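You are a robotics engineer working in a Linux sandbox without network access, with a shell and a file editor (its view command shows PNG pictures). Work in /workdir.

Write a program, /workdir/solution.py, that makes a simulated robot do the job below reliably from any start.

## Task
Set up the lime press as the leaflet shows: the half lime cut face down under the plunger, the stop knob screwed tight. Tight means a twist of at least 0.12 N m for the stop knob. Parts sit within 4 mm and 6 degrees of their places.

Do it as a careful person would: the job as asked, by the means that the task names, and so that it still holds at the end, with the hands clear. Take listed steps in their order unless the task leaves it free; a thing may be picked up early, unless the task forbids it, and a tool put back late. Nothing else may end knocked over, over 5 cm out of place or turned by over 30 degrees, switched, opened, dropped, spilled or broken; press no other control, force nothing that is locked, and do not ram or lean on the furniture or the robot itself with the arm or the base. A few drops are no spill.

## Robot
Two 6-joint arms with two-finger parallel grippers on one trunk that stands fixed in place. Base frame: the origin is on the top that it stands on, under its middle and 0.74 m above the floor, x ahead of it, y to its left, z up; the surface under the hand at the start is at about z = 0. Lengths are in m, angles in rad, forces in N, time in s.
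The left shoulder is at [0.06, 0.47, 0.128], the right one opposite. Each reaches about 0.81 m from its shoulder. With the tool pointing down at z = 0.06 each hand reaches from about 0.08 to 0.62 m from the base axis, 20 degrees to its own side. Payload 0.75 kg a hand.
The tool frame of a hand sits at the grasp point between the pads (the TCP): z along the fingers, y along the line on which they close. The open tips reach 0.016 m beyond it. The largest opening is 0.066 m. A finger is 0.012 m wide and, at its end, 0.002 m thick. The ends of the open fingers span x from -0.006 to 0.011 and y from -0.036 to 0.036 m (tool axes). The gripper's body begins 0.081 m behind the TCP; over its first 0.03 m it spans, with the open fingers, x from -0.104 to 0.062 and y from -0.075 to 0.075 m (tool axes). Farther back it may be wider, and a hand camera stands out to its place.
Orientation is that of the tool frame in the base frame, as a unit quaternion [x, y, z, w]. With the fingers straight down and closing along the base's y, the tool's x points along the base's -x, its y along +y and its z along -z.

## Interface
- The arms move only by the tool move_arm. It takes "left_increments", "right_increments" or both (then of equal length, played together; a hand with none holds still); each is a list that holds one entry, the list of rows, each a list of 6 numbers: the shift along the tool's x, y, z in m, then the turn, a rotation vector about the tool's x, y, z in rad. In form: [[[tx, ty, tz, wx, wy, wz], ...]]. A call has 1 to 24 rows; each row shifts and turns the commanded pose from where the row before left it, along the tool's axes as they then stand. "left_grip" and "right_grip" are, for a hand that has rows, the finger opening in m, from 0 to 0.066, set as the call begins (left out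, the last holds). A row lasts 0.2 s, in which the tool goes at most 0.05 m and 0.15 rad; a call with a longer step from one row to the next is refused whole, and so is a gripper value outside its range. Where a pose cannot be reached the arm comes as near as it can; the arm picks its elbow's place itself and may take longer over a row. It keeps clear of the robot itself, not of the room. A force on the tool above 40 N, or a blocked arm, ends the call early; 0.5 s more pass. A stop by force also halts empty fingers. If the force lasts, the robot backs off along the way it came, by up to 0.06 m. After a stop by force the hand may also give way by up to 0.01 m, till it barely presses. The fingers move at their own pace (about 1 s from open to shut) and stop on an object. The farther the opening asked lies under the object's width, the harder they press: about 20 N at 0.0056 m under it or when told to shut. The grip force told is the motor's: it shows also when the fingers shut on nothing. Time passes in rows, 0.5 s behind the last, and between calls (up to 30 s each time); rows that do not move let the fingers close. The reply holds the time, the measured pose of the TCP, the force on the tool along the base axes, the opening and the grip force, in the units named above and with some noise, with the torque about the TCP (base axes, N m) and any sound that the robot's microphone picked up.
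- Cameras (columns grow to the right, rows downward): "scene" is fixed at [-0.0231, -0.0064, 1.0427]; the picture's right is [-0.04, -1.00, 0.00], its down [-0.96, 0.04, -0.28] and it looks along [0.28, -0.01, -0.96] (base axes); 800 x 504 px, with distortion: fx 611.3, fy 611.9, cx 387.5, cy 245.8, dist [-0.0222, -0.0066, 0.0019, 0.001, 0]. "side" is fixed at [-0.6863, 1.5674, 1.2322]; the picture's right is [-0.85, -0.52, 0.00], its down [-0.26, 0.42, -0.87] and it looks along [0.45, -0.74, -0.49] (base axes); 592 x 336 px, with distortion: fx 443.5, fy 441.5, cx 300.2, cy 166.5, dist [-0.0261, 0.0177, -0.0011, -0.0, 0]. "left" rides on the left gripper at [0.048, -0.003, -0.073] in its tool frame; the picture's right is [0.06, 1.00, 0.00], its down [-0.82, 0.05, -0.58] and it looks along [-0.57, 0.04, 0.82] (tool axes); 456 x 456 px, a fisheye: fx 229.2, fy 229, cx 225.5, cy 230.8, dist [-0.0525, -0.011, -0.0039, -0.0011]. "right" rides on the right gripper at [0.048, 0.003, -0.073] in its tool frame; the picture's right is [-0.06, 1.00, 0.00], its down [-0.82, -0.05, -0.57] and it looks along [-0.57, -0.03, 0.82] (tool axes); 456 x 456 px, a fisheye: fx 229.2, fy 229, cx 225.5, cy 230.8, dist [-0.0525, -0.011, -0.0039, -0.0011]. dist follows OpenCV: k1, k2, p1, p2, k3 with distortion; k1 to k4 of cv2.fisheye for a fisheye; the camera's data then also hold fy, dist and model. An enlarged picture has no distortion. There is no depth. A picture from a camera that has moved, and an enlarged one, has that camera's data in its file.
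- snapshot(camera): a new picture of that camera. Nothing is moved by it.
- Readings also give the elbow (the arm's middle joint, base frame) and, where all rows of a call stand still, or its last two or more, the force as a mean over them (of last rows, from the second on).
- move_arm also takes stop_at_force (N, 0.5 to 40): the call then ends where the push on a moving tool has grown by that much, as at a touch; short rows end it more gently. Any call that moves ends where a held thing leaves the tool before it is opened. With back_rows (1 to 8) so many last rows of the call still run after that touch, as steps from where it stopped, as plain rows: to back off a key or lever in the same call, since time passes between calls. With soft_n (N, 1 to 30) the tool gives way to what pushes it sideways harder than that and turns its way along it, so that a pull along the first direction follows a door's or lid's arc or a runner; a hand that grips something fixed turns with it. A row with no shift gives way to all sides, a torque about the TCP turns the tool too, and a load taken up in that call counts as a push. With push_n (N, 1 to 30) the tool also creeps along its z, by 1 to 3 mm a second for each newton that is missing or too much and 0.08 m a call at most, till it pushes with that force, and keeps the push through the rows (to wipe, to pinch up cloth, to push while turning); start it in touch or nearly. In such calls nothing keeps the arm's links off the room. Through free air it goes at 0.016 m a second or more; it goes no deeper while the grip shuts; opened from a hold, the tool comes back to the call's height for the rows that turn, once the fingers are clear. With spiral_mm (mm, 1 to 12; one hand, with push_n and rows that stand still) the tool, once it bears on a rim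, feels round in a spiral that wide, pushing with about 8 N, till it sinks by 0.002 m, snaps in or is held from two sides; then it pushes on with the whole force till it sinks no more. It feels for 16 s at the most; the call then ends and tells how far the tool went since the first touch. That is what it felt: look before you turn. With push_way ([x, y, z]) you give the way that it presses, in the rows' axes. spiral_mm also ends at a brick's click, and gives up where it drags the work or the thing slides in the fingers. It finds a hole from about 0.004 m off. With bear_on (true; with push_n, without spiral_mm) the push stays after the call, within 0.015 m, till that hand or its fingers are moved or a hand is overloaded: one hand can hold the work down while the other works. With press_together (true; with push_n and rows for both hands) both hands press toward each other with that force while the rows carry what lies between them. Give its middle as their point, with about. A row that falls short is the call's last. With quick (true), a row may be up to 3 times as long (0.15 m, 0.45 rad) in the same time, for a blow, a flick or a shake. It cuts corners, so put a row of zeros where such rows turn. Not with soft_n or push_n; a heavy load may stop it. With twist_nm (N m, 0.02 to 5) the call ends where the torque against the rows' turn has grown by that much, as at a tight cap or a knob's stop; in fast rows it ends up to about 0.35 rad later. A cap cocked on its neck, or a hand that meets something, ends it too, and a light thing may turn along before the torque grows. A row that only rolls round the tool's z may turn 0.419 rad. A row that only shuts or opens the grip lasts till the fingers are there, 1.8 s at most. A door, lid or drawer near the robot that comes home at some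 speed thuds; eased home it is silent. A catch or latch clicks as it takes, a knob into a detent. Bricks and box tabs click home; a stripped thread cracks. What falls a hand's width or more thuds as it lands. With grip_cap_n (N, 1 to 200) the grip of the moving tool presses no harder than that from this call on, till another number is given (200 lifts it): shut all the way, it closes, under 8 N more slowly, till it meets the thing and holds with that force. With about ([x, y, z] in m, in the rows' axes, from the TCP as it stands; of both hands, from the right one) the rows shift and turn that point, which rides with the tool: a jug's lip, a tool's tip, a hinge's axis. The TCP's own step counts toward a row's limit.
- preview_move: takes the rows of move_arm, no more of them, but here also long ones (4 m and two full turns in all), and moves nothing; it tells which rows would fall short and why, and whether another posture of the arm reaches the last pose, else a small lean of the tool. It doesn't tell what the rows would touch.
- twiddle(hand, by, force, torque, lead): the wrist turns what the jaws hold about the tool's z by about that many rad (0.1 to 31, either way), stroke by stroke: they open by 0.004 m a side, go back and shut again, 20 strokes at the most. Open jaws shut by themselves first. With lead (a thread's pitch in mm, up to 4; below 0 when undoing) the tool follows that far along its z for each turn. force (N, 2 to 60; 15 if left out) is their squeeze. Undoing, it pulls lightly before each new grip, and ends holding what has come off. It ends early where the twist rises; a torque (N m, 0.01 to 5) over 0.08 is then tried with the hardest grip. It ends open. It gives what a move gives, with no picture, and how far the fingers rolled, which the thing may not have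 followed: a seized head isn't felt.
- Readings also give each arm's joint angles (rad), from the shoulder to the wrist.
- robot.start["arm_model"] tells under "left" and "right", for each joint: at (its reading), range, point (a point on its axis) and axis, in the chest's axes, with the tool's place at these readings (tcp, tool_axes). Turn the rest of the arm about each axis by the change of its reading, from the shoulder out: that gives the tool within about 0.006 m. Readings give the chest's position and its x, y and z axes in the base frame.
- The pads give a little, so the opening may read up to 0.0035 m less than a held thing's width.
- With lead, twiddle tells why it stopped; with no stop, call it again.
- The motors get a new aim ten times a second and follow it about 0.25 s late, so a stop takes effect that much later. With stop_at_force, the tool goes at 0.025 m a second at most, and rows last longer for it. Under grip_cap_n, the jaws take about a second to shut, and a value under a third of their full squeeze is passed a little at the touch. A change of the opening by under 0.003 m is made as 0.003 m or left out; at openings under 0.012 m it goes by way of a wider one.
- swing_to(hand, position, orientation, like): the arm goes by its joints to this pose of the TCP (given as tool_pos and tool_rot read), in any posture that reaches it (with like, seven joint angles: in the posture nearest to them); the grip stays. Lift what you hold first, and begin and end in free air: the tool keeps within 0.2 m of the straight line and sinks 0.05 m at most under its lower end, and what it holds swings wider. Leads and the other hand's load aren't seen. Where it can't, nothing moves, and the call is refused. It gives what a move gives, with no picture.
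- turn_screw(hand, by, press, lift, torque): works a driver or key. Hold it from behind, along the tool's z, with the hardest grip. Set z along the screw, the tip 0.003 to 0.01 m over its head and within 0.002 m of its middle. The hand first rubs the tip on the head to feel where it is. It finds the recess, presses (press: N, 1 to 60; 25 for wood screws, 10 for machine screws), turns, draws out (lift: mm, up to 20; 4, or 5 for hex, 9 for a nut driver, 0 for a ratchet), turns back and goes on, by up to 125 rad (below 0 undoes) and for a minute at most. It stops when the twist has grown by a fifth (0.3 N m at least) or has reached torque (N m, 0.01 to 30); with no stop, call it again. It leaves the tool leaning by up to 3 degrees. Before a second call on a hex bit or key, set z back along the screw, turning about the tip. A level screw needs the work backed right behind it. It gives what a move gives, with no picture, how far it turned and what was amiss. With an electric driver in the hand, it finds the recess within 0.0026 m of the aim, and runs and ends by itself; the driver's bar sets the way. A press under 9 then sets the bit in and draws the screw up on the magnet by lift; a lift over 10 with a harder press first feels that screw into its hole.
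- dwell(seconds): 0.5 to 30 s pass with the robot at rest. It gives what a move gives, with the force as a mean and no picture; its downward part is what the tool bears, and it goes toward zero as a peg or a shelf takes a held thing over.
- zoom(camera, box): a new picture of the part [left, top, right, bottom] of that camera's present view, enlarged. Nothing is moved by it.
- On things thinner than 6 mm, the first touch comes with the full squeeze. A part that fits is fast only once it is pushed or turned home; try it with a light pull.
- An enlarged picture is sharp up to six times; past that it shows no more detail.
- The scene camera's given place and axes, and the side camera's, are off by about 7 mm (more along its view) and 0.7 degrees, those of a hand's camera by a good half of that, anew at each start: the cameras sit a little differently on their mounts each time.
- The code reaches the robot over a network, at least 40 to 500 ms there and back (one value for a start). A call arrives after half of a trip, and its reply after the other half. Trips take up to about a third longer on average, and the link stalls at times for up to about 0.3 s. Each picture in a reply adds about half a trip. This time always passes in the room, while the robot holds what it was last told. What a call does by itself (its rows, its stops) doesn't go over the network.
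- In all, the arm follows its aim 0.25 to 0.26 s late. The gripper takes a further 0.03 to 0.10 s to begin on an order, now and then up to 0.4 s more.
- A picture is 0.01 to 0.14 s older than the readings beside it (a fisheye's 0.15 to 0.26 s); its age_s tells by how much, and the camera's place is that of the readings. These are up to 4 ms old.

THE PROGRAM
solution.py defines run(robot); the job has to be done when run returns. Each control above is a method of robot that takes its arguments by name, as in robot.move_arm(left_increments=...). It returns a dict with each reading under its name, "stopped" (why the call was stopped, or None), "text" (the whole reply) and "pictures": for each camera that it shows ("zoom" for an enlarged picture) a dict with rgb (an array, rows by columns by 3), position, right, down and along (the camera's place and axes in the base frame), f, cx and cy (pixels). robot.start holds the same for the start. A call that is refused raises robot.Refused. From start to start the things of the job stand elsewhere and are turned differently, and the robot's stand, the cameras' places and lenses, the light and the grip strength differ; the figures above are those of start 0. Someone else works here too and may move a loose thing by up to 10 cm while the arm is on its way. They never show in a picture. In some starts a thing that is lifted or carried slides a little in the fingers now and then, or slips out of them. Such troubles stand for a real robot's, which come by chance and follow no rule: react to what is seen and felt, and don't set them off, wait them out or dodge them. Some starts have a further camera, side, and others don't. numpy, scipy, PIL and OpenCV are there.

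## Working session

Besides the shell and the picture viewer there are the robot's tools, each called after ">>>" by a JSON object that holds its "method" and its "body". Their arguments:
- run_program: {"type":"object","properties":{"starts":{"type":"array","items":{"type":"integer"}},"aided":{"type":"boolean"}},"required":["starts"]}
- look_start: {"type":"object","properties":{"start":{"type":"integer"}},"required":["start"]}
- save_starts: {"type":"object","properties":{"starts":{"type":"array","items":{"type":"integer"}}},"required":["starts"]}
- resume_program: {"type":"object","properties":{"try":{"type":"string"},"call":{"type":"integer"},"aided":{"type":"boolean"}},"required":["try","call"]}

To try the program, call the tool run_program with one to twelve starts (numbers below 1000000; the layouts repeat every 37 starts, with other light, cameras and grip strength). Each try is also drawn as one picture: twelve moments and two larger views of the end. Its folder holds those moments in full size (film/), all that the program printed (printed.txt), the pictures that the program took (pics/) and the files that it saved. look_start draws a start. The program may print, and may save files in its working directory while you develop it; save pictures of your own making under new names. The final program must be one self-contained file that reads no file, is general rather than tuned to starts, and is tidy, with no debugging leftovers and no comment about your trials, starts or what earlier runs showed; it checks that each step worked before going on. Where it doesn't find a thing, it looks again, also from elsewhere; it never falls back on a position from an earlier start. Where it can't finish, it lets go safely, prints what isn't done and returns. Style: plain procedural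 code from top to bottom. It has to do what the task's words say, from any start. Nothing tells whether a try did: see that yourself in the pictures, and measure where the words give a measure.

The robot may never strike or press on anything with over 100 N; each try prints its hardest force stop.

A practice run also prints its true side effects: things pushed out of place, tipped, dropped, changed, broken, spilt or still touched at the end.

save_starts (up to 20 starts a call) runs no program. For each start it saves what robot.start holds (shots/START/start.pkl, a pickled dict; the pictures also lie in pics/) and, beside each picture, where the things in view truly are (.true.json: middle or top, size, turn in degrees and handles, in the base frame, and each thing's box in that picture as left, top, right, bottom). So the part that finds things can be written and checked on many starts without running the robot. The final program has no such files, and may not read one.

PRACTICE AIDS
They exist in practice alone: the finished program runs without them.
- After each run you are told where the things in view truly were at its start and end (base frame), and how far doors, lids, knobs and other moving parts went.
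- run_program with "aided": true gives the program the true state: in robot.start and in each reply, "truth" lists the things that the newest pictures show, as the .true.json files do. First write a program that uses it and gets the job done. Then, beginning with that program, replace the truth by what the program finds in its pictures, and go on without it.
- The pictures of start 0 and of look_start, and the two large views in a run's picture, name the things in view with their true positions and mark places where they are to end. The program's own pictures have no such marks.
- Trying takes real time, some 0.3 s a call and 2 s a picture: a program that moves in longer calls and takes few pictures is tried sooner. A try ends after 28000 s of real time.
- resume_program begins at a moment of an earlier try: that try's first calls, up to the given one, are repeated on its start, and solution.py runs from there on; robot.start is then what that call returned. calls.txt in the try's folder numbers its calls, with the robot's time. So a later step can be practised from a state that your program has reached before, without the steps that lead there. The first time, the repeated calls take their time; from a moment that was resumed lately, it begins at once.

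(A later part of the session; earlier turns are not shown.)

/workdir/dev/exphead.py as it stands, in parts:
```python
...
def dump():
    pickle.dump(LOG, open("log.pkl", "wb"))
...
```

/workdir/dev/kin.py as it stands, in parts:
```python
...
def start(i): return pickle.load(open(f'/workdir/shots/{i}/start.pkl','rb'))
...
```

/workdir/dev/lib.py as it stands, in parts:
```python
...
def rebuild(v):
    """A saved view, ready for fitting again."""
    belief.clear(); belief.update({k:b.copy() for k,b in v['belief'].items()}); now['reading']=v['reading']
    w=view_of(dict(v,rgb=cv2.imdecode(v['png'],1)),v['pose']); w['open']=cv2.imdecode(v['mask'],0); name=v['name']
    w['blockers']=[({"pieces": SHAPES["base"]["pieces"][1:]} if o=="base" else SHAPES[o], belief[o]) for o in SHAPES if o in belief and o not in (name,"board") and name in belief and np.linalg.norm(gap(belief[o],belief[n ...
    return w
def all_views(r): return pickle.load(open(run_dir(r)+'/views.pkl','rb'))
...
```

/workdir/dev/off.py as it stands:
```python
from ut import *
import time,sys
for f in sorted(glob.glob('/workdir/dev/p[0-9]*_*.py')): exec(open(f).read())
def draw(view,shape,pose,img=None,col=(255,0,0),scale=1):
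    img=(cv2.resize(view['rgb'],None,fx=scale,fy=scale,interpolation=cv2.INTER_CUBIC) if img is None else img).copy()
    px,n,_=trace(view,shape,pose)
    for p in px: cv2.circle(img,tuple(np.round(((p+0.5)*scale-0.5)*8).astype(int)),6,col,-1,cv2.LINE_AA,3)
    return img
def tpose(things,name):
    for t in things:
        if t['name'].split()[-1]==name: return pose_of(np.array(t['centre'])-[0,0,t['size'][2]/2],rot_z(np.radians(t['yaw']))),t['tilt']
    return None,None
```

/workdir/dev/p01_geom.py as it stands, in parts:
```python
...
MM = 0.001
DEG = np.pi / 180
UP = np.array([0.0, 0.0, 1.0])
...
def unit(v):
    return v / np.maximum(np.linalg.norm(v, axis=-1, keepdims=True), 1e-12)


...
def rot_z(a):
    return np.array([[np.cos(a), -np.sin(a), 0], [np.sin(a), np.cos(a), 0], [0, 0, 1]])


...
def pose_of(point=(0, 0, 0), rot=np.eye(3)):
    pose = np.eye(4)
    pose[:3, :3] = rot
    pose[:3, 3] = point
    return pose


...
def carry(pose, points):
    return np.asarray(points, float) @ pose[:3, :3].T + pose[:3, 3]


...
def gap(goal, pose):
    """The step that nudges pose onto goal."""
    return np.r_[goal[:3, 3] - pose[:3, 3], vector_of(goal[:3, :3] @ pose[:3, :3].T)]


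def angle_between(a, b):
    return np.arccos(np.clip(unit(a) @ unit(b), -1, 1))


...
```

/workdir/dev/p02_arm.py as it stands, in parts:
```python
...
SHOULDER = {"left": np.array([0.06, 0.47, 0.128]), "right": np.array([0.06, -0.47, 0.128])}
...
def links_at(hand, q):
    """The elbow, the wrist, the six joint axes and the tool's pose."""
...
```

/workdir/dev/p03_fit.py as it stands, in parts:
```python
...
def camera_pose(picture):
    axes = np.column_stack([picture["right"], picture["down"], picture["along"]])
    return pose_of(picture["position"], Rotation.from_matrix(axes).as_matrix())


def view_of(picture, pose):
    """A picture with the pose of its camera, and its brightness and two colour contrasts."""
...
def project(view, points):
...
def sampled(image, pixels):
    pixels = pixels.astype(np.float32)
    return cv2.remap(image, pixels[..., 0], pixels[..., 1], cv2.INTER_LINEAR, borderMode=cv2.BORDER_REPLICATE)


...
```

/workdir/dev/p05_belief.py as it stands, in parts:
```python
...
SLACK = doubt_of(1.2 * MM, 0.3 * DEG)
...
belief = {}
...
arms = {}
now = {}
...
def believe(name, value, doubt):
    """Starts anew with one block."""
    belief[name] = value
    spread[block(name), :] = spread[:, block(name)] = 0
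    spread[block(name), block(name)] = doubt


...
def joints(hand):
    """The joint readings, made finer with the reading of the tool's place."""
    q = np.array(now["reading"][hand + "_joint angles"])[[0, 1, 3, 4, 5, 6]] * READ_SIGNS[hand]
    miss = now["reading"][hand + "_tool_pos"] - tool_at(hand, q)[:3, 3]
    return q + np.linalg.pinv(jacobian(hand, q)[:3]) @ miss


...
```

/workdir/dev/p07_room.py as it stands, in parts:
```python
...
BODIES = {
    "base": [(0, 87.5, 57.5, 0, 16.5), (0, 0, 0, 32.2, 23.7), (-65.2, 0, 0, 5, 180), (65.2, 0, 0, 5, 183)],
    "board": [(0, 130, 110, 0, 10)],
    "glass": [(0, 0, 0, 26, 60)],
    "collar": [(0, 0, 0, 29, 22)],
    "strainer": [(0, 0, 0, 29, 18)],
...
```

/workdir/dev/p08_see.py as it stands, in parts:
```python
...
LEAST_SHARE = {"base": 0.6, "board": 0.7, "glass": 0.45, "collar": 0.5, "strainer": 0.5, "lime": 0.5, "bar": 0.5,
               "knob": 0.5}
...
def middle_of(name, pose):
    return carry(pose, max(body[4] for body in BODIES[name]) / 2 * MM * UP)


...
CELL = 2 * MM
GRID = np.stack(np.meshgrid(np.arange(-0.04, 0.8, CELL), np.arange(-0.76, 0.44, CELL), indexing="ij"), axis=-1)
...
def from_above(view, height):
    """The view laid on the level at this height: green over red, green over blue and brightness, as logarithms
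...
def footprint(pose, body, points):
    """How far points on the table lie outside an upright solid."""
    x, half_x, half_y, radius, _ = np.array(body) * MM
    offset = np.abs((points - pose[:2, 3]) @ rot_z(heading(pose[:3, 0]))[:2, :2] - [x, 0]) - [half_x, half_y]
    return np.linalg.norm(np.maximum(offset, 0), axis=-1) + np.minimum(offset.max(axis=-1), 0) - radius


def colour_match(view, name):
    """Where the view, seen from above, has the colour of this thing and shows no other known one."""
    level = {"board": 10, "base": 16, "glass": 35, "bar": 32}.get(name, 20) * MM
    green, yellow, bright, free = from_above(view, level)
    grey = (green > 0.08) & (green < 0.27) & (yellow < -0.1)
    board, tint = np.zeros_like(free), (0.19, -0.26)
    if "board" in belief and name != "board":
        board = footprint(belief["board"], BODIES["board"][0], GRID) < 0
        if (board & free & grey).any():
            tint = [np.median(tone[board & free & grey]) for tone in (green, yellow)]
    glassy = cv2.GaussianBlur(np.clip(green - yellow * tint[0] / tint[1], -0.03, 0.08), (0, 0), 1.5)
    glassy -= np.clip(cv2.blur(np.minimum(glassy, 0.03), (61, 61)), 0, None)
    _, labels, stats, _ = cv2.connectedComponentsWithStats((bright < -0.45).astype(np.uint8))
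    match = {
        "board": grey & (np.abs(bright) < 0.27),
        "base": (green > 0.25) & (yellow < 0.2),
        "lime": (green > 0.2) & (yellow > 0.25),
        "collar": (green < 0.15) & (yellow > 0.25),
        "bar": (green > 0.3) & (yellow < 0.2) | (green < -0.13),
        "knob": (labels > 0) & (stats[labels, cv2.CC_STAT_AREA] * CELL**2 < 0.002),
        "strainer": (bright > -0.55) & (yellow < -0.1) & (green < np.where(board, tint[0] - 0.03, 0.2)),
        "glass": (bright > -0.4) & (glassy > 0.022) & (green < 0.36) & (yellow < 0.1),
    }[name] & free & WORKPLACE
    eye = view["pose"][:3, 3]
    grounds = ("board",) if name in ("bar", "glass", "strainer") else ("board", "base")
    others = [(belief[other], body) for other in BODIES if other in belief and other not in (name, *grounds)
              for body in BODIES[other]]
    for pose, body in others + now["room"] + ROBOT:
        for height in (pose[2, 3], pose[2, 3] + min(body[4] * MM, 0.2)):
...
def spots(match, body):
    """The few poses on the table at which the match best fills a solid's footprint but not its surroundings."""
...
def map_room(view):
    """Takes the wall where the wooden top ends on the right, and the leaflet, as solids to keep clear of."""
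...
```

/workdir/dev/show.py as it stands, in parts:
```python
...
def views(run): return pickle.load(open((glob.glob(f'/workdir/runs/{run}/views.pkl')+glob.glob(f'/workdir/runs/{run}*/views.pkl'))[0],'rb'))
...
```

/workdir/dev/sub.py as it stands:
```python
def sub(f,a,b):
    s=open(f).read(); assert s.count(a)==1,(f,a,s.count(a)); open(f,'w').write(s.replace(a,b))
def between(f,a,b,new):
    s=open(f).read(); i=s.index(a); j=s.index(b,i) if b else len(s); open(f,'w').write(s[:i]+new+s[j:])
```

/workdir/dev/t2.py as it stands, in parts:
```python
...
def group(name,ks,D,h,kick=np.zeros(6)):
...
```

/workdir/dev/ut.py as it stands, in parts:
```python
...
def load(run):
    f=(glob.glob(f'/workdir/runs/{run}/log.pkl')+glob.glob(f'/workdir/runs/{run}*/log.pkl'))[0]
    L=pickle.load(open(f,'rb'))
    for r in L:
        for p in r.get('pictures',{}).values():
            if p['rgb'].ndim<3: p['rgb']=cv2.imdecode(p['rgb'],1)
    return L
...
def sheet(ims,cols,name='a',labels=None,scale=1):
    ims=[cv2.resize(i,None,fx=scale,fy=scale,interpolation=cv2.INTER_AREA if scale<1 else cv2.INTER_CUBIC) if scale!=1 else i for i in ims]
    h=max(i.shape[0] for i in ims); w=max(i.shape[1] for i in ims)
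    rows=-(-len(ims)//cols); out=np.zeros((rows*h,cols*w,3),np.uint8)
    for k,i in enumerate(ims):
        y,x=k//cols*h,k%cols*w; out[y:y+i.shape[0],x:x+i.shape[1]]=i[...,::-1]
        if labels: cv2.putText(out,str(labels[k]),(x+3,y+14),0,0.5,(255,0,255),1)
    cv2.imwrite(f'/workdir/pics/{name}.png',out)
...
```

```bash
cd /workdir/dev && cat > offs3.py <<'E'
from lib import *
import sys,re
np.set_printoptions(precision=1,suppress=True,linewidth=200,floatmode='fixed')
print('run tilt tip(x,y,z tool-h) fall | arm drift xy(tool) | lime move minus drift | strainer move | hang est-true | final to axis | pick z miss')
for d in sorted(sum([glob.glob(f'/workdir/runs/{r}*') for r in sys.argv[1:]],[])):
    try: V=pickle.load(open(d+'/views.pkl','rb'))
    except Exception: continue
    L=open(d+'/debug.txt').read().split('\n')
    for i,l in enumerate(L):
        if re.search(r'see_in_place right lime',l) and any('let_go' in x for x in L[i-4:i]):
            k=int(re.search(r'#(\d+)',L[i-1]).group(1)); v=V[k]; u=V[k-2]; T,U=v['truth'],u['truth']
            tool=u['tool']['right']; y=unit(tool[:2,1]); x=np.array([-y[1],y[0]])*np.sign(np.array([-y[1],y[0]])@tool[:2,0]); A=np.array([x,y])
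            lo=[x_ for x_ in L[i-14:i] if ' lower ' in x_][-1]; at=np.array(re.search(r'at \[(.*?)\]',lo).group(1).split(),float); miss=np.array(re.search(r'miss \[(.*?)\]',lo).group(1).split(),float)
            drift=at-tool[:3,3]/MM; c=lambda T,n:np.array(T[n]['centre'])/MM
            held=tool@u['held']['right'][1]; tip=(carry(tool,15*MM*UP)-held[:3,3])/MM
            j=max(n for n in range(i) if 'pick right lime True' in L[n]); se=[x_ for x_ in L[j-22:j] if ' settle ' in x_]; pm=re.search(r'miss \[(.*?)\]',se[-1]).group(1).split()[2] if se else ''
            print(d[-7:],'%2.0f'%(angle_between(tool[:3,2],-UP)/DEG),np.r_[A@tip[:2],tip[2]],'%.1f'%(c(U,'lime')[2]+drift[2]-c(T,'lime')[2]),'|',A@-miss[:2],'|',A@(c(T,'lime')-c(U,'lime')-drift)[:2],'|',A@(c(T,'strainer')-c(U,'strainer'))[:2],'|',A@((held[:3,3]-u['belief']['base'][:3,3])/MM-c(U,'lime')+c(U,'base'))[:2],'| %.1f'%np.linalg.norm((c(T,'lime')-c(T,'base'))[:2]),pm)
E
python3 offs3.py 031 035 036
```

```text
run tilt tip(x,y,z tool-h) fall | arm drift xy(tool) | lime move minus drift | strainer move | hang est-true | final to axis | pick z miss
_start1 10 [-1.5 -0.2  2.3] 3.1 | [ 1.0 -0.1] | [0.4 1.2] | [0.2 2.2] | [ 0.2 -0.1] | 1.4 0.5
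start11  5 [-0.6  0.0  0.7] 4.2 | [0.4 0.4] | [-0.3 -0.1] | [0.0 0.0] | [ 1.0 -0.7] | 2.2 0.8
_start2  5 [-0.2  0.2  3.3] 1.5 | [0.5 0.3] | [0.9 1.1] | [ 3.2 -0.2] | [0.1 0.7] | 0.0 0.7
start30 34 [-2.5 -0.0  7.3] 0.1 | [-0.1  0.4] | [2.7 2.1] | [2.9 0.7] | [-0.8  0.6] | 4.1 -0.1
_start5  0 [ 0.1 -0.2  0.8] 2.0 | [-0.8  0.5] | [-0.5 -0.0] | [0.6 0.8] | [-0.2  0.3] | 4.1 0.3
_start9 10 [-3.6  0.4  2.6] 4.5 | [-1.3 -0.0] | [-1.9 -0.1] | [-0.2 -2.2] | [-3.2  0.5] | 2.2 -0.1
start50  0 [-1.1 -0.1  2.3] 4.6 | [-0.1  1.4] | [-0.5  0.3] | [0.0 0.0] | [-0.9  0.0] | 2.2 -0.4
start51  0 [0.4 0.0 2.6] 4.0 | [ 1.0 -0.5] | [-0.3 -0.5] | [0.0 0.0] | [-0.2 -0.0] | 3.0 -0.1
start52 44 [-3.1 -0.2  7.1] 2.7 | [-0.8  0.5] | [0.8 1.3] | [-1.0  3.0] | [ 0.8 -0.2] | 2.2 0.4
start54  0 [ 1.0 -0.1  1.7] 5.2 | [-0.0 -0.5] | [0.6 0.7] | [0.0 0.0] | [0.2 0.3] | 3.6 -0.5
start55 35 [-3.2 -0.3  6.6] 3.2 | [-0.3 -0.3] | [-1.3  0.1] | [ 0.0 -1.0] | [-0.4 -0.3] | 1.0 -1.7
start56  5 [-1.7 -0.1  3.8] 2.1 | [0.3 0.1] | [0.7 0.5] | [0.0 0.0] | [0.7 0.3] | 2.8 0.6
start57 10 [-1.9  0.3  2.2] 4.2 | [-0.3  0.1] | [ 0.6 -3.4] | [ 0.3 -3.2] | [0.4 0.1] | 2.2 0.8
start58 45 [-4.3  0.1  7.0] 2.6 | [ 0.1 -0.0] | [0.3 1.1] | [0.0 0.0] | [0.3 1.0] | 1.4 0.5
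start59  0 [-0.9 -0.1  1.4] 5.2 | [-1.0 -1.0] | [ 1.0 -1.1] | [0.0 0.0] | [0.4 0.4] | 3.0 -0.5
start60 44 [-4.2 -0.5  8.1] 0.8 | [ 0.4 -0.1] | [-1.6 -0.2] | [-1.4 -0.0] | [-0.2  0.6] | 1.0 -0.4
start61  1 [-0.5 -0.3  1.5] 4.2 | [0.3 1.0] | [ 0.6 -0.4] | [0.0 0.0] | [0.5 0.1] | 2.0 0.2
start62 10 [-1.1  0.2  6.8] 1.9 | [ 0.4 -0.7] | [-0.5 -0.7] | [0.0 0.0] | [ 0.8 -0.2] | 2.2 0.6
start63  0 [-0.4 -0.2  2.4] 4.0 | [-0.1  1.2] | [ 0.5 -0.1] | [0.0 0.0] | [0.1 1.1] | 0.0 -0.1
start64 24 [-2.4 -0.2  4.5] 3.3 | [-0.4 -0.4] | [-1.4  4.6] | [1.3 2.5] | [0.5 0.4] | 4.5 0.2
start65  0 [-0.6  0.3  2.1] 3.2 | [0.9 0.4] | [-0.2  0.2] | [0.0 0.0] | [0.4 0.1] | 1.0 -0.7
start66 45 [-4.0 -0.1  7.3] 1.8 | [0.3 0.0] | [ 0.0 -0.7] | [0.0 0.0] | [-0.5 -0.3] | 1.4 -0.7
start69  0 [-0.7 -0.3  0.9] 4.0 | [-0.2 -0.4] | [-0.5 -0.5] | [0.0 0.0] | [ 0.4 -0.1] | 1.4 0.9
start70  0 [ 0.3 -0.1  3.6] 2.9 | [ 0.0 -0.1] | [-0.2 -0.1] | [0.0 0.0] | [-0.4 -0.4] | 0.0 -0.7
start71 20 [-3.1 -0.2  3.8] 3.1 | [0.4 0.4] | [2.1 2.0] | [3.2 3.1] | [0.9 0.8] | 2.0 -0.5
start72 45 [-2.9  0.1  6.3] 5.0 | [-0.1 -1.7] | [-1.1 -1.8] | [-0.1 -2.0] | [ 0.2 -0.0] | 4.5 0.6
start73 44 [ 0.4 -0.4  7.5] 2.9 | [-0.4  0.2] | [ 0.6 -2.7] | [ 1.2 -2.9] | [0.7 0.8] | 3.6 0.5
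start74 44 [-4.5 -0.2  7.3] 2.9 | [-0.9  1.9] | [1.1 2.5] | [-0.1  2.0] | [0.5 1.0] | 3.2 0.
start77 10 [-3.2 -0.3  2.1] 2.6 | [-0.4  0.1] | [-0.4 -0.3] | [0.0 0.0] | [-0.4 -0.3] | 1.0 0.2
```

```bash
cd /workdir/dev && cat > s2.py <<'E'
from lib import *
import sys
r=sys.argv[1]; V=all_views(r)
v=V[0]; w=rebuild(V[0]); w['camera']='scene'; u=V[6]; rebuild(u); belief.pop('strainer'); w['pose']=belief['scene']
load_b=dict(belief); load=None
now['room']=[]; map_room(w)
m=colour_match(w,'strainer'); g,y,b,f=from_above(w,0.02)
pix=project(w,np.dstack([GRID,np.full(GRID.shape[:2],0.02)])); im=sampled(w['rgb'],pix)
print([p[:2,3]/MM for p in spots(m,BODIES['strainer'][0])], u['truth']['strainer'])
c=np.array(u['truth']['strainer']['centre'][:2]); sel=np.linalg.norm(GRID-c,axis=-1)<0.022; bd=footprint(belief['board'],BODIES['board'][0],GRID)<-0.01
np.set_printoptions(precision=3)
print('strainer',[np.percentile(t[sel],[10,50,90]) for t in (g,y,b)]); print('board',[np.percentile(t[bd],[25,50,75]) for t in (g,y,b)])
a=im[::-1,::-1][100:400,130:450]; mm=(np.dstack([m]*3)*255).astype(np.uint8)[::-1,::-1][100:400,130:450]
hv=cv2.imdecode(V[8]['png'],1)
for p in V[8]['px']: cv2.circle(hv,tuple(np.round(p).astype(int)),1,(255,0,0),-1)
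out=np.hstack([cv2.resize(x,(480,450)) for x in (np.ascontiguousarray(a),np.ascontiguousarray(mm),hv)])
cv2.imwrite('/workdir/pics/a.png',out[...,::-1])
E
python3 s2.py 036_start68
```

```text
[array([ 144., -240.])] {'name': 'pip strainer', 'centre': [0.177, -0.145, 0.019], 'size': [0.058, 0.058, 0.018], 'yaw': -135.0, 'tilt': 0, 'foot_top_z': [0.01, 0.028]}
strainer [array([0.175, 0.186, 0.197]), array([-0.305, -0.293, -0.284]), array([0.352, 0.401, 0.472])]
board [array([0.194, 0.201, 0.206]), array([-0.293, -0.288, -0.281]), array([-0.08 , -0.029,  0.044])]
```

View /workdir/pics/a.png

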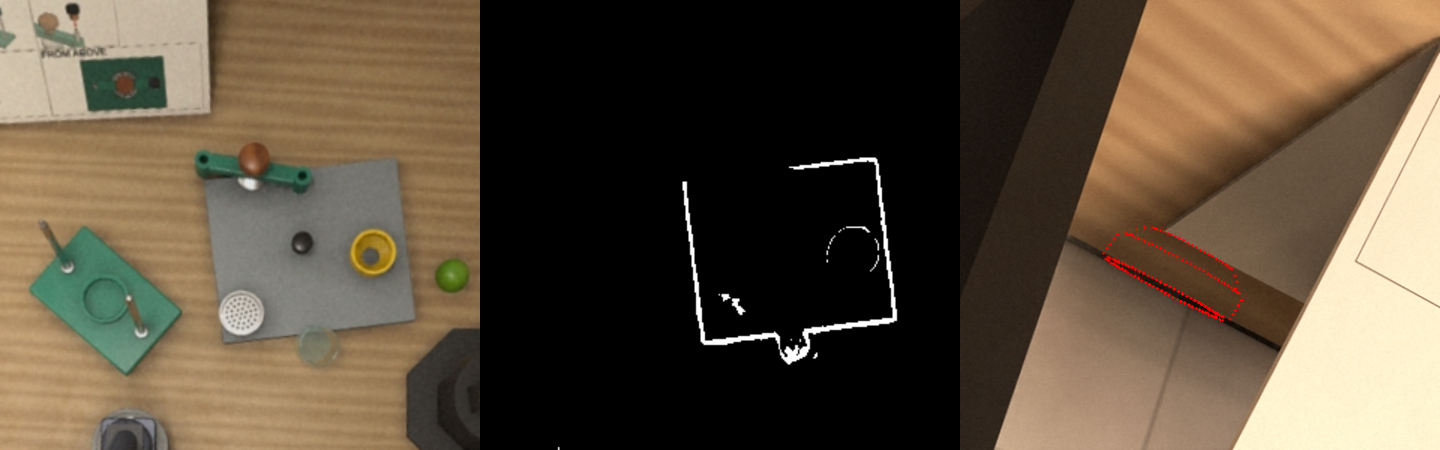

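```bash
cd /workdir && ls shots | tr '\n' ' '; echo; ls shots/0 shots/0/pics; cat dev/ut.py; cat dev/s1.py | head -40
```

```text
0 1 10 11 12 13 14 15 16 17 18 19 2 20 21 22 23 24 25 26 27 28 29 3 30 31 32 33 34 35 36 4 5 6 7 8 9 
shots/0:
pics
start.pkl

shots/0/pics:
000_left.json
000_left.png
000_left.true.json
000_right.json
000_right.png
000_right.true.json
000_scene.json
000_scene.png
000_scene.true.json
000_side.json
000_side.png
000_side.true.json
import pickle, cv2, numpy as np, glob
np.set_printoptions(precision=4, suppress=True, linewidth=200)
def load(run):
    f=(glob.glob(f'/workdir/runs/{run}/log.pkl')+glob.glob(f'/workdir/runs/{run}*/log.pkl'))[0]
    L=pickle.load(open(f,'rb'))
    for r in L:
        for p in r.get('pictures',{}).values():
            if p['rgb'].ndim<3: p['rgb']=cv2.imdecode(p['rgb'],1)
    return L
def pics(L):
    return {r['tag']:dict(list(r['pictures'].values())[0],rec=r) for r in L if r.get('pictures') and r['tag']!='start'}
def sheet(ims,cols,name='a',labels=None,scale=1):
    ims=[cv2.resize(i,None,fx=scale,fy=scale,interpolation=cv2.INTER_AREA if scale<1 else cv2.INTER_CUBIC) if scale!=1 else i for i in ims]
    h=max(i.shape[0] for i in ims); w=max(i.shape[1] for i in ims)
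    rows=-(-len(ims)//cols); out=np.zeros((rows*h,cols*w,3),np.uint8)
    for k,i in enumerate(ims):
        y,x=k//cols*h,k%cols*w; out[y:y+i.shape[0],x:x+i.shape[1]]=i[...,::-1]
        if labels: cv2.putText(out,str(labels[k]),(x+3,y+14),0,0.5,(255,0,255),1)
    cv2.imwrite(f'/workdir/pics/{name}.png',out)
def scatter(x,y,col,title='',size=(300,260)):
    im=np.full((size[1],size[0],3),255,np.uint8); x=np.asarray(x,float); y=np.asarray(y,float)
    x0,x1=min(x.min(),0),max(x.max(),0); y0,y1=min(y.min(),0),max(y.max(),0)
    X=lambda v:int(35+(v-x0)/(x1-x0+1e-9)*(size[0]-45)); Y=lambda v:int(size[1]-20-(v-y0)/(y1-y0+1e-9)*(size[1]-45))
    cv2.line(im,(X(x0),Y(0)),(X(x1),Y(0)),(180,180,180)); cv2.line(im,(X(0),Y(y0)),(X(0),Y(y1)),(180,180,180))
    for a,b,c in zip(x,y,col): cv2.circle(im,(X(a),Y(b)),2,(255,0,0) if c else (0,0,255),-1)
    for t,p in ((title,(60,12)),('%.1f'%y1,(0,Y(y1)+4)),('%.1f'%y0,(0,Y(y0))),('%.1f'%x0,(30,size[1]-4)),('%.1f'%x1,(size[0]-35,size[1]-4))): cv2.putText(im,t,p,0,0.4,(0,0,0))
    return im
from off import *
ims=[]
for i in range(12):
    L=load('013_start%d'%i); P=pics(L); p=P['scene']; belief.clear(); arms.clear(); now.update(room=[])
    believe('scene',camera_pose(p),doubt_of((5*MM,5*MM,9*MM),0.6*DEG))
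    v=dict(view_of(p,belief['scene']),camera='scene'); t0=time.time(); map_room(v)
    T=p['rec']['truth']; lf=tpose(T,'leaflet')[0]; lf=np.eye(4) if lf is None else lf
    out='%d leaf %s wall %.2f|'%(i,(now['room'][1][0][:2,3]-[0.2,0.21]).round(3),now['room'][0][0][1,3]+0.5-tpose(T,'board')[0][1,3])
    for n in 'board base lime collar bar knob strainer glass'.split():
        m=colour_match(v,n); S=spots(m,BODIES[n][0]); tp=tpose(T,n)[0]
        out+=' %s %s'%(n[:3],[int(np.linalg.norm(s[:2,3]-tp[:2,3])*1000) for s in S])
        if S: belief[n]=S[0]
        if n in('strainer','glass'): ims.append((m[::-1,::-1][80:,60:]*255).astype(np.uint8)[...,None].repeat(3,2))
    print(out,'%.1fs'%(time.time()-t0))
sheet(ims,6,'a',scale=0.5)
```

>>> {"method": "save_starts", "body": {"starts": [200,201,202,203,204,205,206,207,208,209,210,211,212,213,214,215,216,217,218,219]}}

```text
shots/200: start.pkl, pics/000_scene.true.json, pics/000_right.true.json, pics/000_left.true.json, pics/000_side.true.json
shots/201: start.pkl, pics/000_scene.true.json, pics/000_right.true.json, pics/000_left.true.json, pics/000_side.true.json
shots/202: start.pkl, pics/000_scene.true.json, pics/000_right.true.json, pics/000_left.true.json, pics/000_side.true.json
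shots/203: start.pkl, pics/000_scene.true.json, pics/000_right.true.json, pics/000_left.true.json, pics/000_side.true.json
shots/204: start.pkl, pics/000_scene.true.json, pics/000_right.true.json, pics/000_left.true.json, pics/000_side.true.json
shots/205: start.pkl, pics/000_scene.true.json, pics/000_right.true.json, pics/000_left.true.json, pics/000_side.true.json
shots/206: start.pkl, pics/000_scene.true.json, pics/000_right.true.json, pics/000_left.true.json, pics/000_side.true.json
shots/207: start.pkl, pics/000_scene.true.json, pics/000_right.true.json, pics/000_left.true.json, pics/000_side.true.json
shots/208: start.pkl, pics/000_scene.true.json, pics/000_right.true.json, pics/000_left.true.json, pics/000_side.true.json
shots/209: start.pkl, pics/000_scene.true.json, pics/000_right.true.json, pics/000_left.true.json, pics/000_side.true.json
shots/210: start.pkl, pics/000_scene.true.json, pics/000_right.true.json, pics/000_left.true.json, pics/000_side.true.json
shots/211: start.pkl, pics/000_scene.true.json, pics/000_right.true.json, pics/000_left.true.json, pics/000_side.true.json
shots/212: start.pkl, pics/000_scene.true.json, pics/000_right.true.json, pics/000_left.true.json, pics/000_side.true.json
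shots/213: start.pkl, pics/000_scene.true.json, pics/000_right.true.json, pics/000_left.true.json, pics/000_side.true.json
shots/214: start.pkl, pics/000_scene.true.json, pics/000_right.true.json, pics/000_left.true.json, pics/000_side.true.json
shots/215: start.pkl, pics/000_scene.true.json, pics/000_right.true.json, pics/000_left.true.json, pics/000_side.true.json
shots/216: start.pkl, pics/000_scene.true.json, pics/000_right.true.json, pics/000_left.true.json, pics/000_side.true.json
shots/217: start.pkl, pics/000_scene.true.json, pics/000_right.true.json, pics/000_left.true.json, pics/000_side.true.json
shots/218: start.pkl, pics/000_scene.true.json, pics/000_right.true.json, pics/000_left.true.json, pics/000_side.true.json
shots/219: start.pkl, pics/000_scene.true.json, pics/000_right.true.json, pics/000_left.true.json, pics/000_side.true.json
```

>>> {"method": "save_starts", "body": {"starts": [220,221,222,223,224,225,226,227,228,229,230,231,232,233,234,235,236,237,238,239]}}

```text
shots/220: start.pkl, pics/000_scene.true.json, pics/000_right.true.json, pics/000_left.true.json, pics/000_side.true.json
shots/221: start.pkl, pics/000_scene.true.json, pics/000_right.true.json, pics/000_left.true.json, pics/000_side.true.json
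shots/222: start.pkl, pics/000_scene.true.json, pics/000_right.true.json, pics/000_left.true.json, pics/000_side.true.json
shots/223: start.pkl, pics/000_scene.true.json, pics/000_right.true.json, pics/000_left.true.json, pics/000_side.true.json
shots/224: start.pkl, pics/000_scene.true.json, pics/000_right.true.json, pics/000_left.true.json, pics/000_side.true.json
shots/225: start.pkl, pics/000_scene.true.json, pics/000_right.true.json, pics/000_left.true.json, pics/000_side.true.json
shots/226: start.pkl, pics/000_scene.true.json, pics/000_right.true.json, pics/000_left.true.json, pics/000_side.true.json
shots/227: start.pkl, pics/000_scene.true.json, pics/000_right.true.json, pics/000_left.true.json, pics/000_side.true.json
shots/228: start.pkl, pics/000_scene.true.json, pics/000_right.true.json, pics/000_left.true.json, pics/000_side.true.json
shots/229: start.pkl, pics/000_scene.true.json, pics/000_right.true.json, pics/000_left.true.json, pics/000_side.true.json
shots/230: start.pkl, pics/000_scene.true.json, pics/000_right.true.json, pics/000_left.true.json, pics/000_side.true.json
shots/231: start.pkl, pics/000_scene.true.json, pics/000_right.true.json, pics/000_left.true.json, pics/000_side.true.json
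shots/232: start.pkl, pics/000_scene.true.json, pics/000_right.true.json, pics/000_left.true.json, pics/000_side.true.json
shots/233: start.pkl, pics/000_scene.true.json, pics/000_right.true.json, pics/000_left.true.json, pics/000_side.true.json
shots/234: start.pkl, pics/000_scene.true.json, pics/000_right.true.json, pics/000_left.true.json, pics/000_side.true.json
shots/235: start.pkl, pics/000_scene.true.json, pics/000_right.true.json, pics/000_left.true.json, pics/000_side.true.json
shots/236: start.pkl, pics/000_scene.true.json, pics/000_right.true.json, pics/000_left.true.json, pics/000_side.true.json
shots/237: start.pkl, pics/000_scene.true.json, pics/000_right.true.json, pics/000_left.true.json, pics/000_side.true.json
shots/238: start.pkl, pics/000_scene.true.json, pics/000_right.true.json, pics/000_left.true.json, pics/000_side.true.json
shots/239: start.pkl, pics/000_scene.true.json, pics/000_right.true.json, pics/000_left.true.json, pics/000_side.true.json
```

>>> {"method": "save_starts", "body": {"starts": [240,241,242,243,244,245,246,247,248,249,250,251,252,253,254,255,256,257,258,259]}}

```text
shots/240: start.pkl, pics/000_scene.true.json, pics/000_right.true.json, pics/000_left.true.json, pics/000_side.true.json
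shots/241: start.pkl, pics/000_scene.true.json, pics/000_right.true.json, pics/000_left.true.json, pics/000_side.true.json
shots/242: start.pkl, pics/000_scene.true.json, pics/000_right.true.json, pics/000_left.true.json, pics/000_side.true.json
shots/243: start.pkl, pics/000_scene.true.json, pics/000_right.true.json, pics/000_left.true.json, pics/000_side.true.json
shots/244: start.pkl, pics/000_scene.true.json, pics/000_right.true.json, pics/000_left.true.json, pics/000_side.true.json
shots/245: start.pkl, pics/000_scene.true.json, pics/000_right.true.json, pics/000_left.true.json, pics/000_side.true.json
shots/246: start.pkl, pics/000_scene.true.json, pics/000_right.true.json, pics/000_left.true.json, pics/000_side.true.json
shots/247: start.pkl, pics/000_scene.true.json, pics/000_right.true.json, pics/000_left.true.json, pics/000_side.true.json
shots/248: start.pkl, pics/000_scene.true.json, pics/000_right.true.json, pics/000_left.true.json, pics/000_side.true.json
shots/249: start.pkl, pics/000_scene.true.json, pics/000_right.true.json, pics/000_left.true.json, pics/000_side.true.json
shots/250: start.pkl, pics/000_scene.true.json, pics/000_right.true.json, pics/000_left.true.json, pics/000_side.true.json
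shots/251: start.pkl, pics/000_scene.true.json, pics/000_right.true.json, pics/000_left.true.json, pics/000_side.true.json
shots/252: start.pkl, pics/000_scene.true.json, pics/000_right.true.json, pics/000_left.true.json, pics/000_side.true.json
shots/253: start.pkl, pics/000_scene.true.json, pics/000_right.true.json, pics/000_left.true.json, pics/000_side.true.json
shots/254: start.pkl, pics/000_scene.true.json, pics/000_right.true.json, pics/000_left.true.json, pics/000_side.true.json
shots/255: start.pkl, pics/000_scene.true.json, pics/000_right.true.json, pics/000_left.true.json, pics/000_side.true.json
shots/256: start.pkl, pics/000_scene.true.json, pics/000_right.true.json, pics/000_left.true.json, pics/000_side.true.json
shots/257: start.pkl, pics/000_scene.true.json, pics/000_right.true.json, pics/000_left.true.json, pics/000_side.true.json
shots/258: start.pkl, pics/000_scene.true.json, pics/000_right.true.json, pics/000_left.true.json, pics/000_side.true.json
shots/259: start.pkl, pics/000_scene.true.json, pics/000_right.true.json, pics/000_left.true.json, pics/000_side.true.json
```

```bash
cd /workdir/dev && cat > s3.py <<'E'
from lib import *
import sys,json,os
def cases():
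    for d in sorted(glob.glob('/workdir/shots/*'),key=lambda d:int(d.split('/')[-1])):
        s=pickle.load(open(d+'/start.pkl','rb')); T=json.load(open(d+'/pics/000_scene.true.json')); T=T if isinstance(T,list) else T.get('things') or list(T.values())[0]
        yield 's'+d.split('/')[-1],s['pictures']['scene'],{t['name'].split()[-1]:t for t in T},s
    for d in sorted(glob.glob('/workdir/runs/03[1256]*')):
        v=all_views(d.split('/')[-1])[0]
        yield 'r'+d.split('start')[-1],dict(v,rgb=cv2.imdecode(v['png'],1)),v['truth'],None
def occluded(v,s,T,n):
    if s is None: return False
    now['reading']=s; c=np.array(T[n]['centre']); eye=v['pose'][:3,3]; r=0.5*max(T[n]['size'][:2])*(0.5 if n=='board' else 1)
    for h in SHOULDER:
        believe(h,np.zeros(6),SLACK); believe(h+' slack',np.zeros(6),SLACK)
        e,w,_,t=links_at(h,joints(h)); P=np.concatenate([np.linspace(SHOULDER[h],e,12),np.linspace(e,w,12),np.linspace(w,t[:3,3],10)])
        if np.linalg.norm(np.cross(P-eye,unit(c-eye)),axis=1).min()<0.05+r*0.7: return True
    return False
if __name__=='__main__':
  ims=[];lab=[];N={};ranks={}
  for tag,p,T,s in cases():
    belief.clear(); arms.clear(); now.update(room=[]); pose=camera_pose(p)
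    v=dict(view_of(p,pose),camera='scene'); map_room(v)
    for n in 'board base lime collar bar knob strainer glass'.split():
        if n not in T: continue
        c=np.array(T[n]['centre']); tp=pose_of(c-[0,0,T[n]['size'][2]/2],rot_z(np.radians(T[n]['yaw'])))
        S=spots(colour_match(v,n),BODIES[n][0]); ds=[np.linalg.norm(x[:2,3]-c[:2]) for x in S]; ok=[i for i,d in enumerate(ds) if d<0.024]
        if not occluded(v,s,T,n):
            ranks.setdefault(n,[]).append(ok[0] if ok else -1)
            if not ok:
                px=project(v,c).astype(int); ims.append(cv2.resize(cv2.getRectSubPix(p['rgb'],(100,100),tuple(map(float,px))),(150,150))); lab.append(tag+' '+n[:4])
        belief[n]=S[ok[0]] if ok else tp
        if ok: belief[n][2,3]=tp[2,3]
  for n,r in ranks.items(): print(n,len(r),'missed',r.count(-1),'not first',sum(x>0 for x in r))
  if ims: sheet(ims,8,'a',lab)
E
time python3 s3.py
```

```text
Still running in the background as job /tmp/bash_jobs.1000/20ad05e97bd8 (pid 11251).
```

```bash
cat /tmp/bash_jobs.1000/20ad05e97bd8/stdout /tmp/bash_jobs.1000/20ad05e97bd8/stderr
```

```text
board 123 missed 8 not first 0
lime 125 missed 3 not first 0
collar 126 missed 4 not first 0
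bar 98 missed 4 not first 0
knob 127 missed 10 not first 2
strainer 116 missed 16 not first 4
glass 121 missed 9 not first 2
base 98 missed 1 not first 0

real	12m0.795s
user	11m26.524s
sys	0m28.064s
```

View /workdir/pics/a.png

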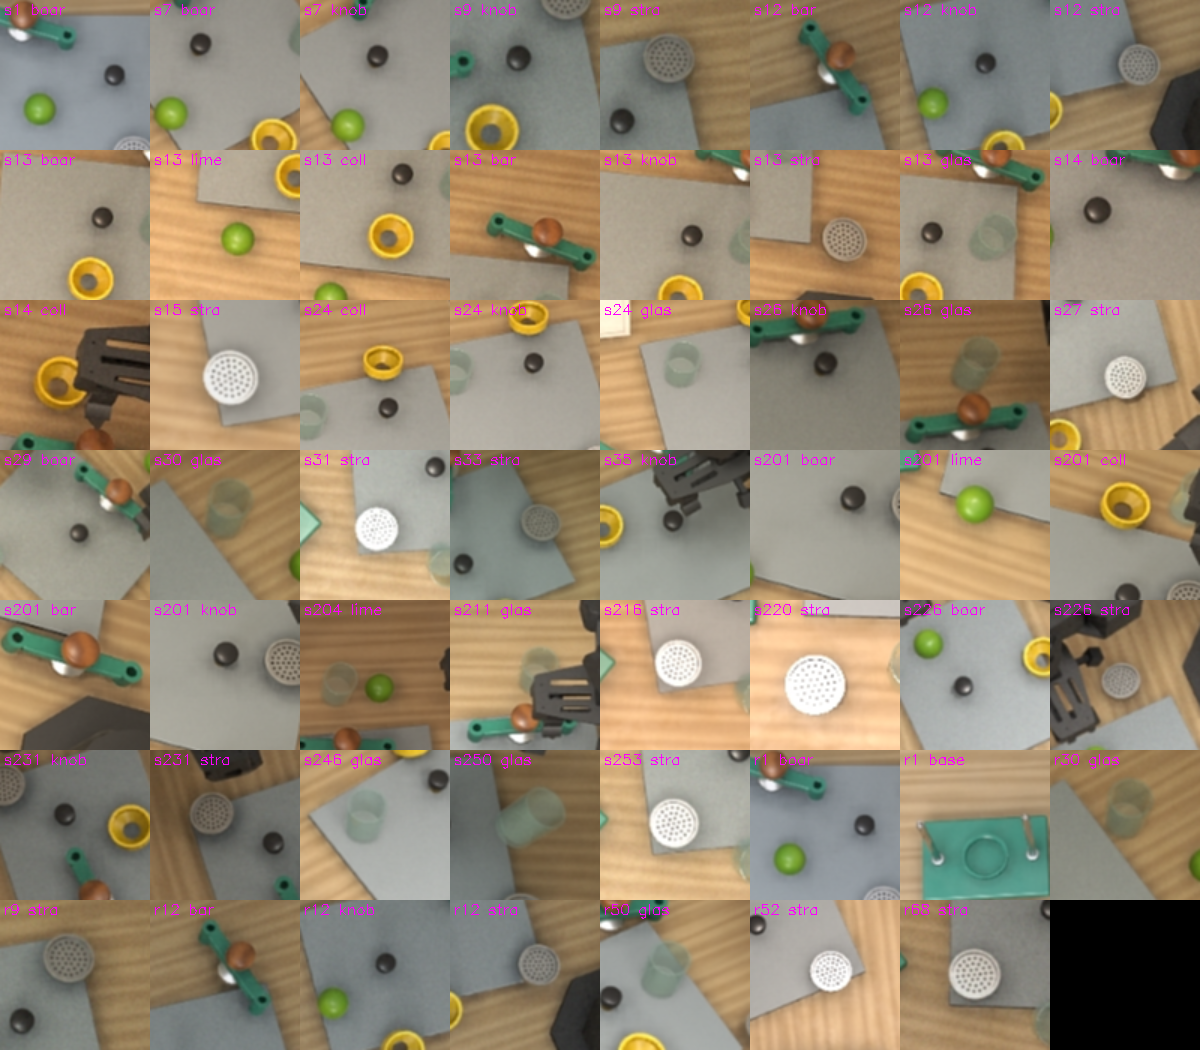

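```bash
cd /workdir/runs && for d in 03[1256]*; do awk -v d=$d '/ find (True|False)/{exit} /fit (scene|right)/{n[$6]++; if($5=="right") h=h" "$6; sh[$6]=sh[$6]" "$8} END{s=""; for(k in n) if(n[k]>1||(sh[k]+0)<0.66) s=s" "k":"sh[k]; if (h!=""||s!="") print d, "hand:"h, "|"s}' $d/debug.txt; done; cd ../dev; cat > s4.py <<'E'
from s3 import *
out=[]
for tag,p,T,s in cases():
    pose=camera_pose(p); v=dict(view_of(p,pose),camera='scene'); belief.clear()
    occ={n:occluded(v,s,T,n) for n in T if n in BODIES}
    out.append((tag,{k:p[k] for k in ('position','right','down','along','f','fy','cx','cy','dist','rgb') if k in p},T,occ))
pickle.dump(out,open('/tmp/cases.pkl','wb')); print(out[0][2]['glass'])
E
python3 s4.py
```

```text
035_start51 hand: | base: 0.65
035_start52 hand: strainer |
036_start68 hand: strainer | strainer: 0.48 0.63
036_start69 hand: | glass: 0.60
036_start77 hand: | knob: 0.45 0.88
{'name': 'juice glass', 'centre': [0.244, -0.386, 0.03], 'size': [0.052, 0.052, 0.06], 'yaw': 170.0, 'tilt': 0, 'foot_top_z': [0.0, 0.06], 'box': [583, 238, 624, 276]}
```

```bash
cd /workdir/dev && python3 - <<'E'
from sub import *
sub('p08_see.py','''    board, tint = np.zeros_like(free), (0.19, -0.26)''','''    board, tint = np.zeros_like(free), (0.19, -0.26, 0)''')
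sub('p08_see.py','''for tone in (green, yellow)]''','''for tone in (green, yellow, bright)]''')
sub('p08_see.py','''        "strainer": (bright > -0.55) & (yellow < -0.1) & (green < np.where(board, tint[0] - 0.03, 0.2)),''',
'''        "strainer": (bright > -0.6) & (yellow < -0.1) & (green < 0.24)
                    & (~board | (green < tint[0] - 0.03) | (bright > tint[2] + 0.2)),''')
E
cat > s5.py <<'E'
from lib import *
import sys
names=sys.argv[1].split(','); part=int(sys.argv[2]) if len(sys.argv)>2 else None
ims=[];lab=[];ranks={}
for i,(tag,p,T,occ) in enumerate(pickle.load(open('/tmp/cases.pkl','rb'))):
    if part is not None and i%2!=part or tag[0]=='r': continue
    belief.clear(); arms.clear(); now.update(room=[]); pose=camera_pose(p); v=dict(view_of(p,pose),camera='scene')
    small=[n for n in ('lime','collar','knob','strainer') if n in T and 'box' in T[n]]
    d=np.median([np.reshape(T[n]['box'],(2,2)).mean(0)-project(v,np.array(T[n]['centre'])) for n in small],axis=0); v['cx']+=d[0]; v['cy']+=d[1]
    for n in 'board base lime collar bar knob strainer glass'.split():
        if n not in T: continue
        c=np.array(T[n]['centre']); tp=pose_of(c-[0,0,T[n]['size'][2]/2],rot_z(np.radians(T[n]['yaw'])))
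        if n in names and not occ[n]:
            m=colour_match(v,n); S=spots(m,BODIES[n][0]); ok=[i for i,x in enumerate(S) if np.linalg.norm(x[:2,3]-c[:2])<0.014]
            ranks.setdefault(n,[]).append(ok[0] if ok else -1)
            if not ok:
                cell=((c[:2]-GRID[0,0])/CELL)[::-1]; im=sampled(p['rgb'],project(v,np.dstack([GRID,np.full(GRID.shape[:2],0.02)])))
                for x in (im,np.dstack([m*255]*3).astype(np.uint8)): ims.append(cv2.resize(cv2.getRectSubPix(x,(75,75),tuple(map(float,cell))),(150,150))); lab.append(tag+' '+n[:4])
        belief[n]=tp
for n,r in ranks.items(): print(n,len(r),'missed',r.count(-1),'not first',sum(x>0 for x in r))
if ims: sheet(ims,8,'a',lab)
E
time OMP_NUM_THREADS=1 python3 s5.py strainer,glass,knob
```

```text
knob 94 missed 2 not first 2
strainer 83 missed 4 not first 2
glass 88 missed 4 not first 0
real	2m17.971s
user	2m10.151s
sys	0m8.216s
```

View /workdir/pics/a.png

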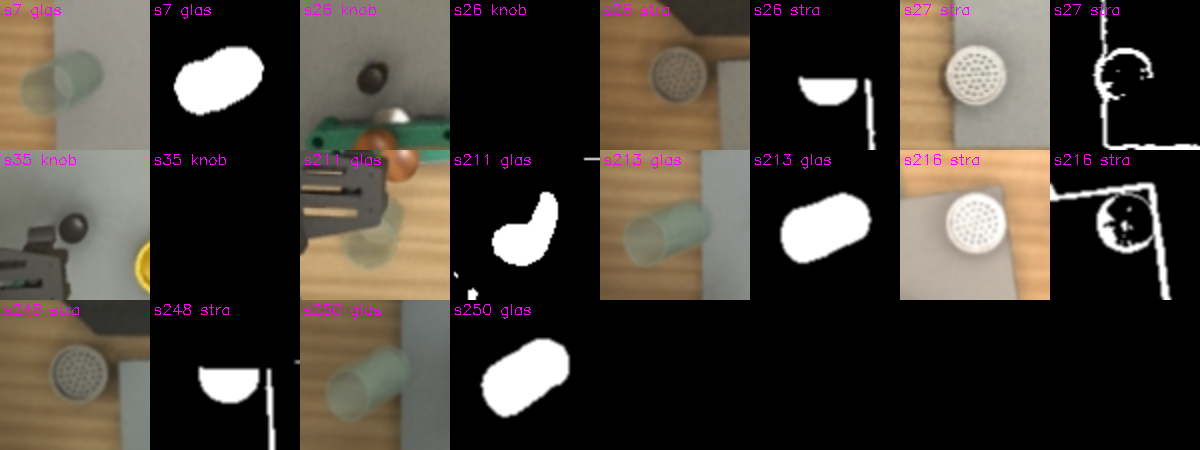

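```bash
cd /workdir/dev && python3 - <<'E'
from sub import *
sub('p08_see.py','(bright > tint[2] + 0.2)','(bright > tint[2] + 0.11)')
sub('p08_see.py','''    _, labels, stats, _ = cv2.connectedComponentsWithStats((bright < -0.45).astype(np.uint8))''',
'''    dark = bright < np.minimum(cv2.blur(bright, (41, 41)) - 0.2, -0.45)
    _, labels, stats, _ = cv2.connectedComponentsWithStats(dark.astype(np.uint8))''')
E
time OMP_NUM_THREADS=1 python3 s5.py strainer,knob
```

```text
knob 94 missed 15 not first 51
strainer 83 missed 3 not first 2
real	1m52.233s
user	1m45.822s
sys	0m6.340s
```

```bash
cd /workdir/dev && python3 - <<'E'
from sub import *
sub('p08_see.py','''    dark = bright < np.minimum(cv2.blur(bright, (41, 41)) - 0.2, -0.45)
    _, labels, stats, _ = cv2.connectedComponentsWithStats(dark.astype(np.uint8))''','''    _, labels, stats, _ = cv2.connectedComponentsWithStats((bright < min(tint[2], 0) - 0.45).astype(np.uint8))''')
E
time OMP_NUM_THREADS=1 python3 s5.py strainer,knob
```

```text
knob 94 missed 1 not first 2
strainer 83 missed 3 not first 2
real	1m52.824s
user	1m46.449s
sys	0m6.707s
```

View /workdir/pics/a.png

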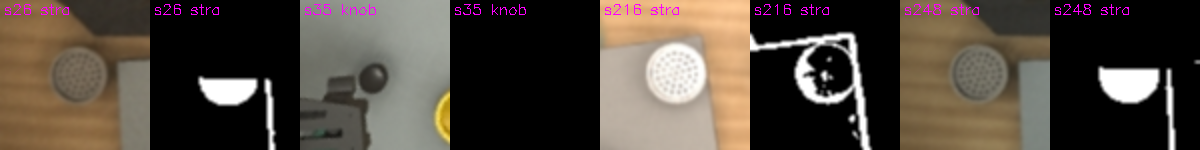

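```bash
cd /workdir/dev && python3 - <<'E'
from sub import *
sub('p08_see.py','''        "strainer": (bright > -0.6) & (yellow < -0.1) & (green < 0.24)
                    & (~board | (green < tint[0] - 0.03) | (bright > tint[2] + 0.11)),''',
'''        "strainer": (yellow < -0.1) & ((bright > -0.6) & (green < np.where(board, tint[0] - 0.03, 0.24))
                                       | (bright > np.where(board, tint[2] + 0.11, 0.2))),''')
E
cat > md.py <<'E'
from lib import *
import sys
R=[]
for d in sorted(sum([glob.glob(f'/workdir/runs/{r}*') for r in sys.argv[1:]],[])):
    for k,v in enumerate(all_views(d.split('/')[-1])):
        n=v['name']
        if n in LEAST_SHARE and v['share']>=LEAST_SHARE[n] and not any(h and h[0]==n for h in v['held'].values()):
            g=gap(v['found'],v['expected']); d2=g@np.linalg.solve(v['doubt'],g); T=v['truth'].get(n)
            err=np.linalg.norm(middle_of(n,v['found'])-T['centre'])/MM if T else -1
            R.append((d2,d[-7:],k,n,v['camera'],v['share'],err,len(v['px'])))
R.sort(reverse=True); print(len(R),np.percentile([r[0] for r in R],[50,90,99]))
for r in R[:22]: print('%.0f %s #%d %s %s share %.2f err %.0f n %d'%r)
print('far off:')
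for r in R:
    if r[6]>16: print('%.0f %s #%d %s %s share %.2f err %.0f n %d'%r)
E
python3 md.py 031 035 036 | head -50
```

```text
3709 [0.4 2.  6. ]
32 start77 #94 strainer right share 0.76 err 5 n 260
26 start60 #151 base left share 0.73 err 18 n 327
23 start66 #89 strainer right share 0.80 err 4 n 328
21 start58 #88 strainer right share 0.80 err 8 n 324
15 start68 #8 strainer right share 0.63 err 428 n 209
13 start71 #113 strainer right share 0.73 err 4 n 292
13 start54 #13 base right share 0.71 err 4 n 408
13 start50 #98 bar right share 0.78 err 7 n 267
13 start65 #7 glass scene share 0.82 err 17 n 485
12 start60 #68 lime right share 0.70 err 6 n 130
11 start52 #7 strainer right share 0.82 err 6 n 411
11 _start1 #10 base right share 0.73 err 9 n 348
11 start71 #186 base left share 0.69 err 5 n 152
11 start72 #42 base right share 0.68 err 10 n 594
11 start74 #28 base right share 0.76 err 5 n 588
10 start74 #88 strainer right share 0.83 err 1 n 335
10 start50 #7 glass scene share 0.89 err 14 n 467
9 start66 #83 strainer right share 0.84 err 4 n 339
9 start66 #97 bar right share 0.75 err 4 n 288
8 start62 #32 base right share 0.76 err 4 n 563
8 start66 #75 lime right share 0.66 err 3 n 149
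8 start56 #38 base right share 0.74 err 7 n 521
far off:
26 start60 #151 base left share 0.73 err 18 n 327
15 start68 #8 strainer right share 0.63 err 428 n 209
13 start65 #7 glass scene share 0.82 err 17 n 485
6 start63 #0 board scene share 0.84 err 21 n 112
5 start62 #0 board scene share 0.83 err 24 n 129
5 start62 #1 base scene share 0.87 err 22 n 538
5 start54 #1 base scene share 0.85 err 18 n 538
5 start57 #1 base scene share 0.81 err 25 n 592
4 start65 #1 base scene share 0.79 err 19 n 576
4 start51 #1 base scene share 0.65 err 18 n 539
4 start68 #11 board right share 0.70 err 19 n 50
4 start61 #1 base scene share 0.76 err 19 n 538
3 _start9 #1 base scene share 0.70 err 23 n 538
3 start60 #146 board left share 0.92 err 17 n 78
3 start51 #8 board right share 0.93 err 25 n 72
3 start58 #111 bar right share 0.53 err 16 n 362
3 start56 #1 base scene share 0.85 err 19 n 540
3 start30 #1 base scene share 0.73 err 18 n 537
3 _start5 #8 board right share 0.96 err 31 n 57
3 _start9 #138 board left share 0.94 err 52 n 98
3 start61 #8 board right share 0.97 err 43 n 69
2 _start1 #141 board left share 0.72 err 44 n 63
2 start57 #0 board scene share 0.78 err 23 n 138
2 start52 #129 board left share 0.94 err 35 n 91
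2 start50 #0 board scene share 0.96 err 18 n 120
2 start71 #172 board left share 0.94 err 43 n 50
```

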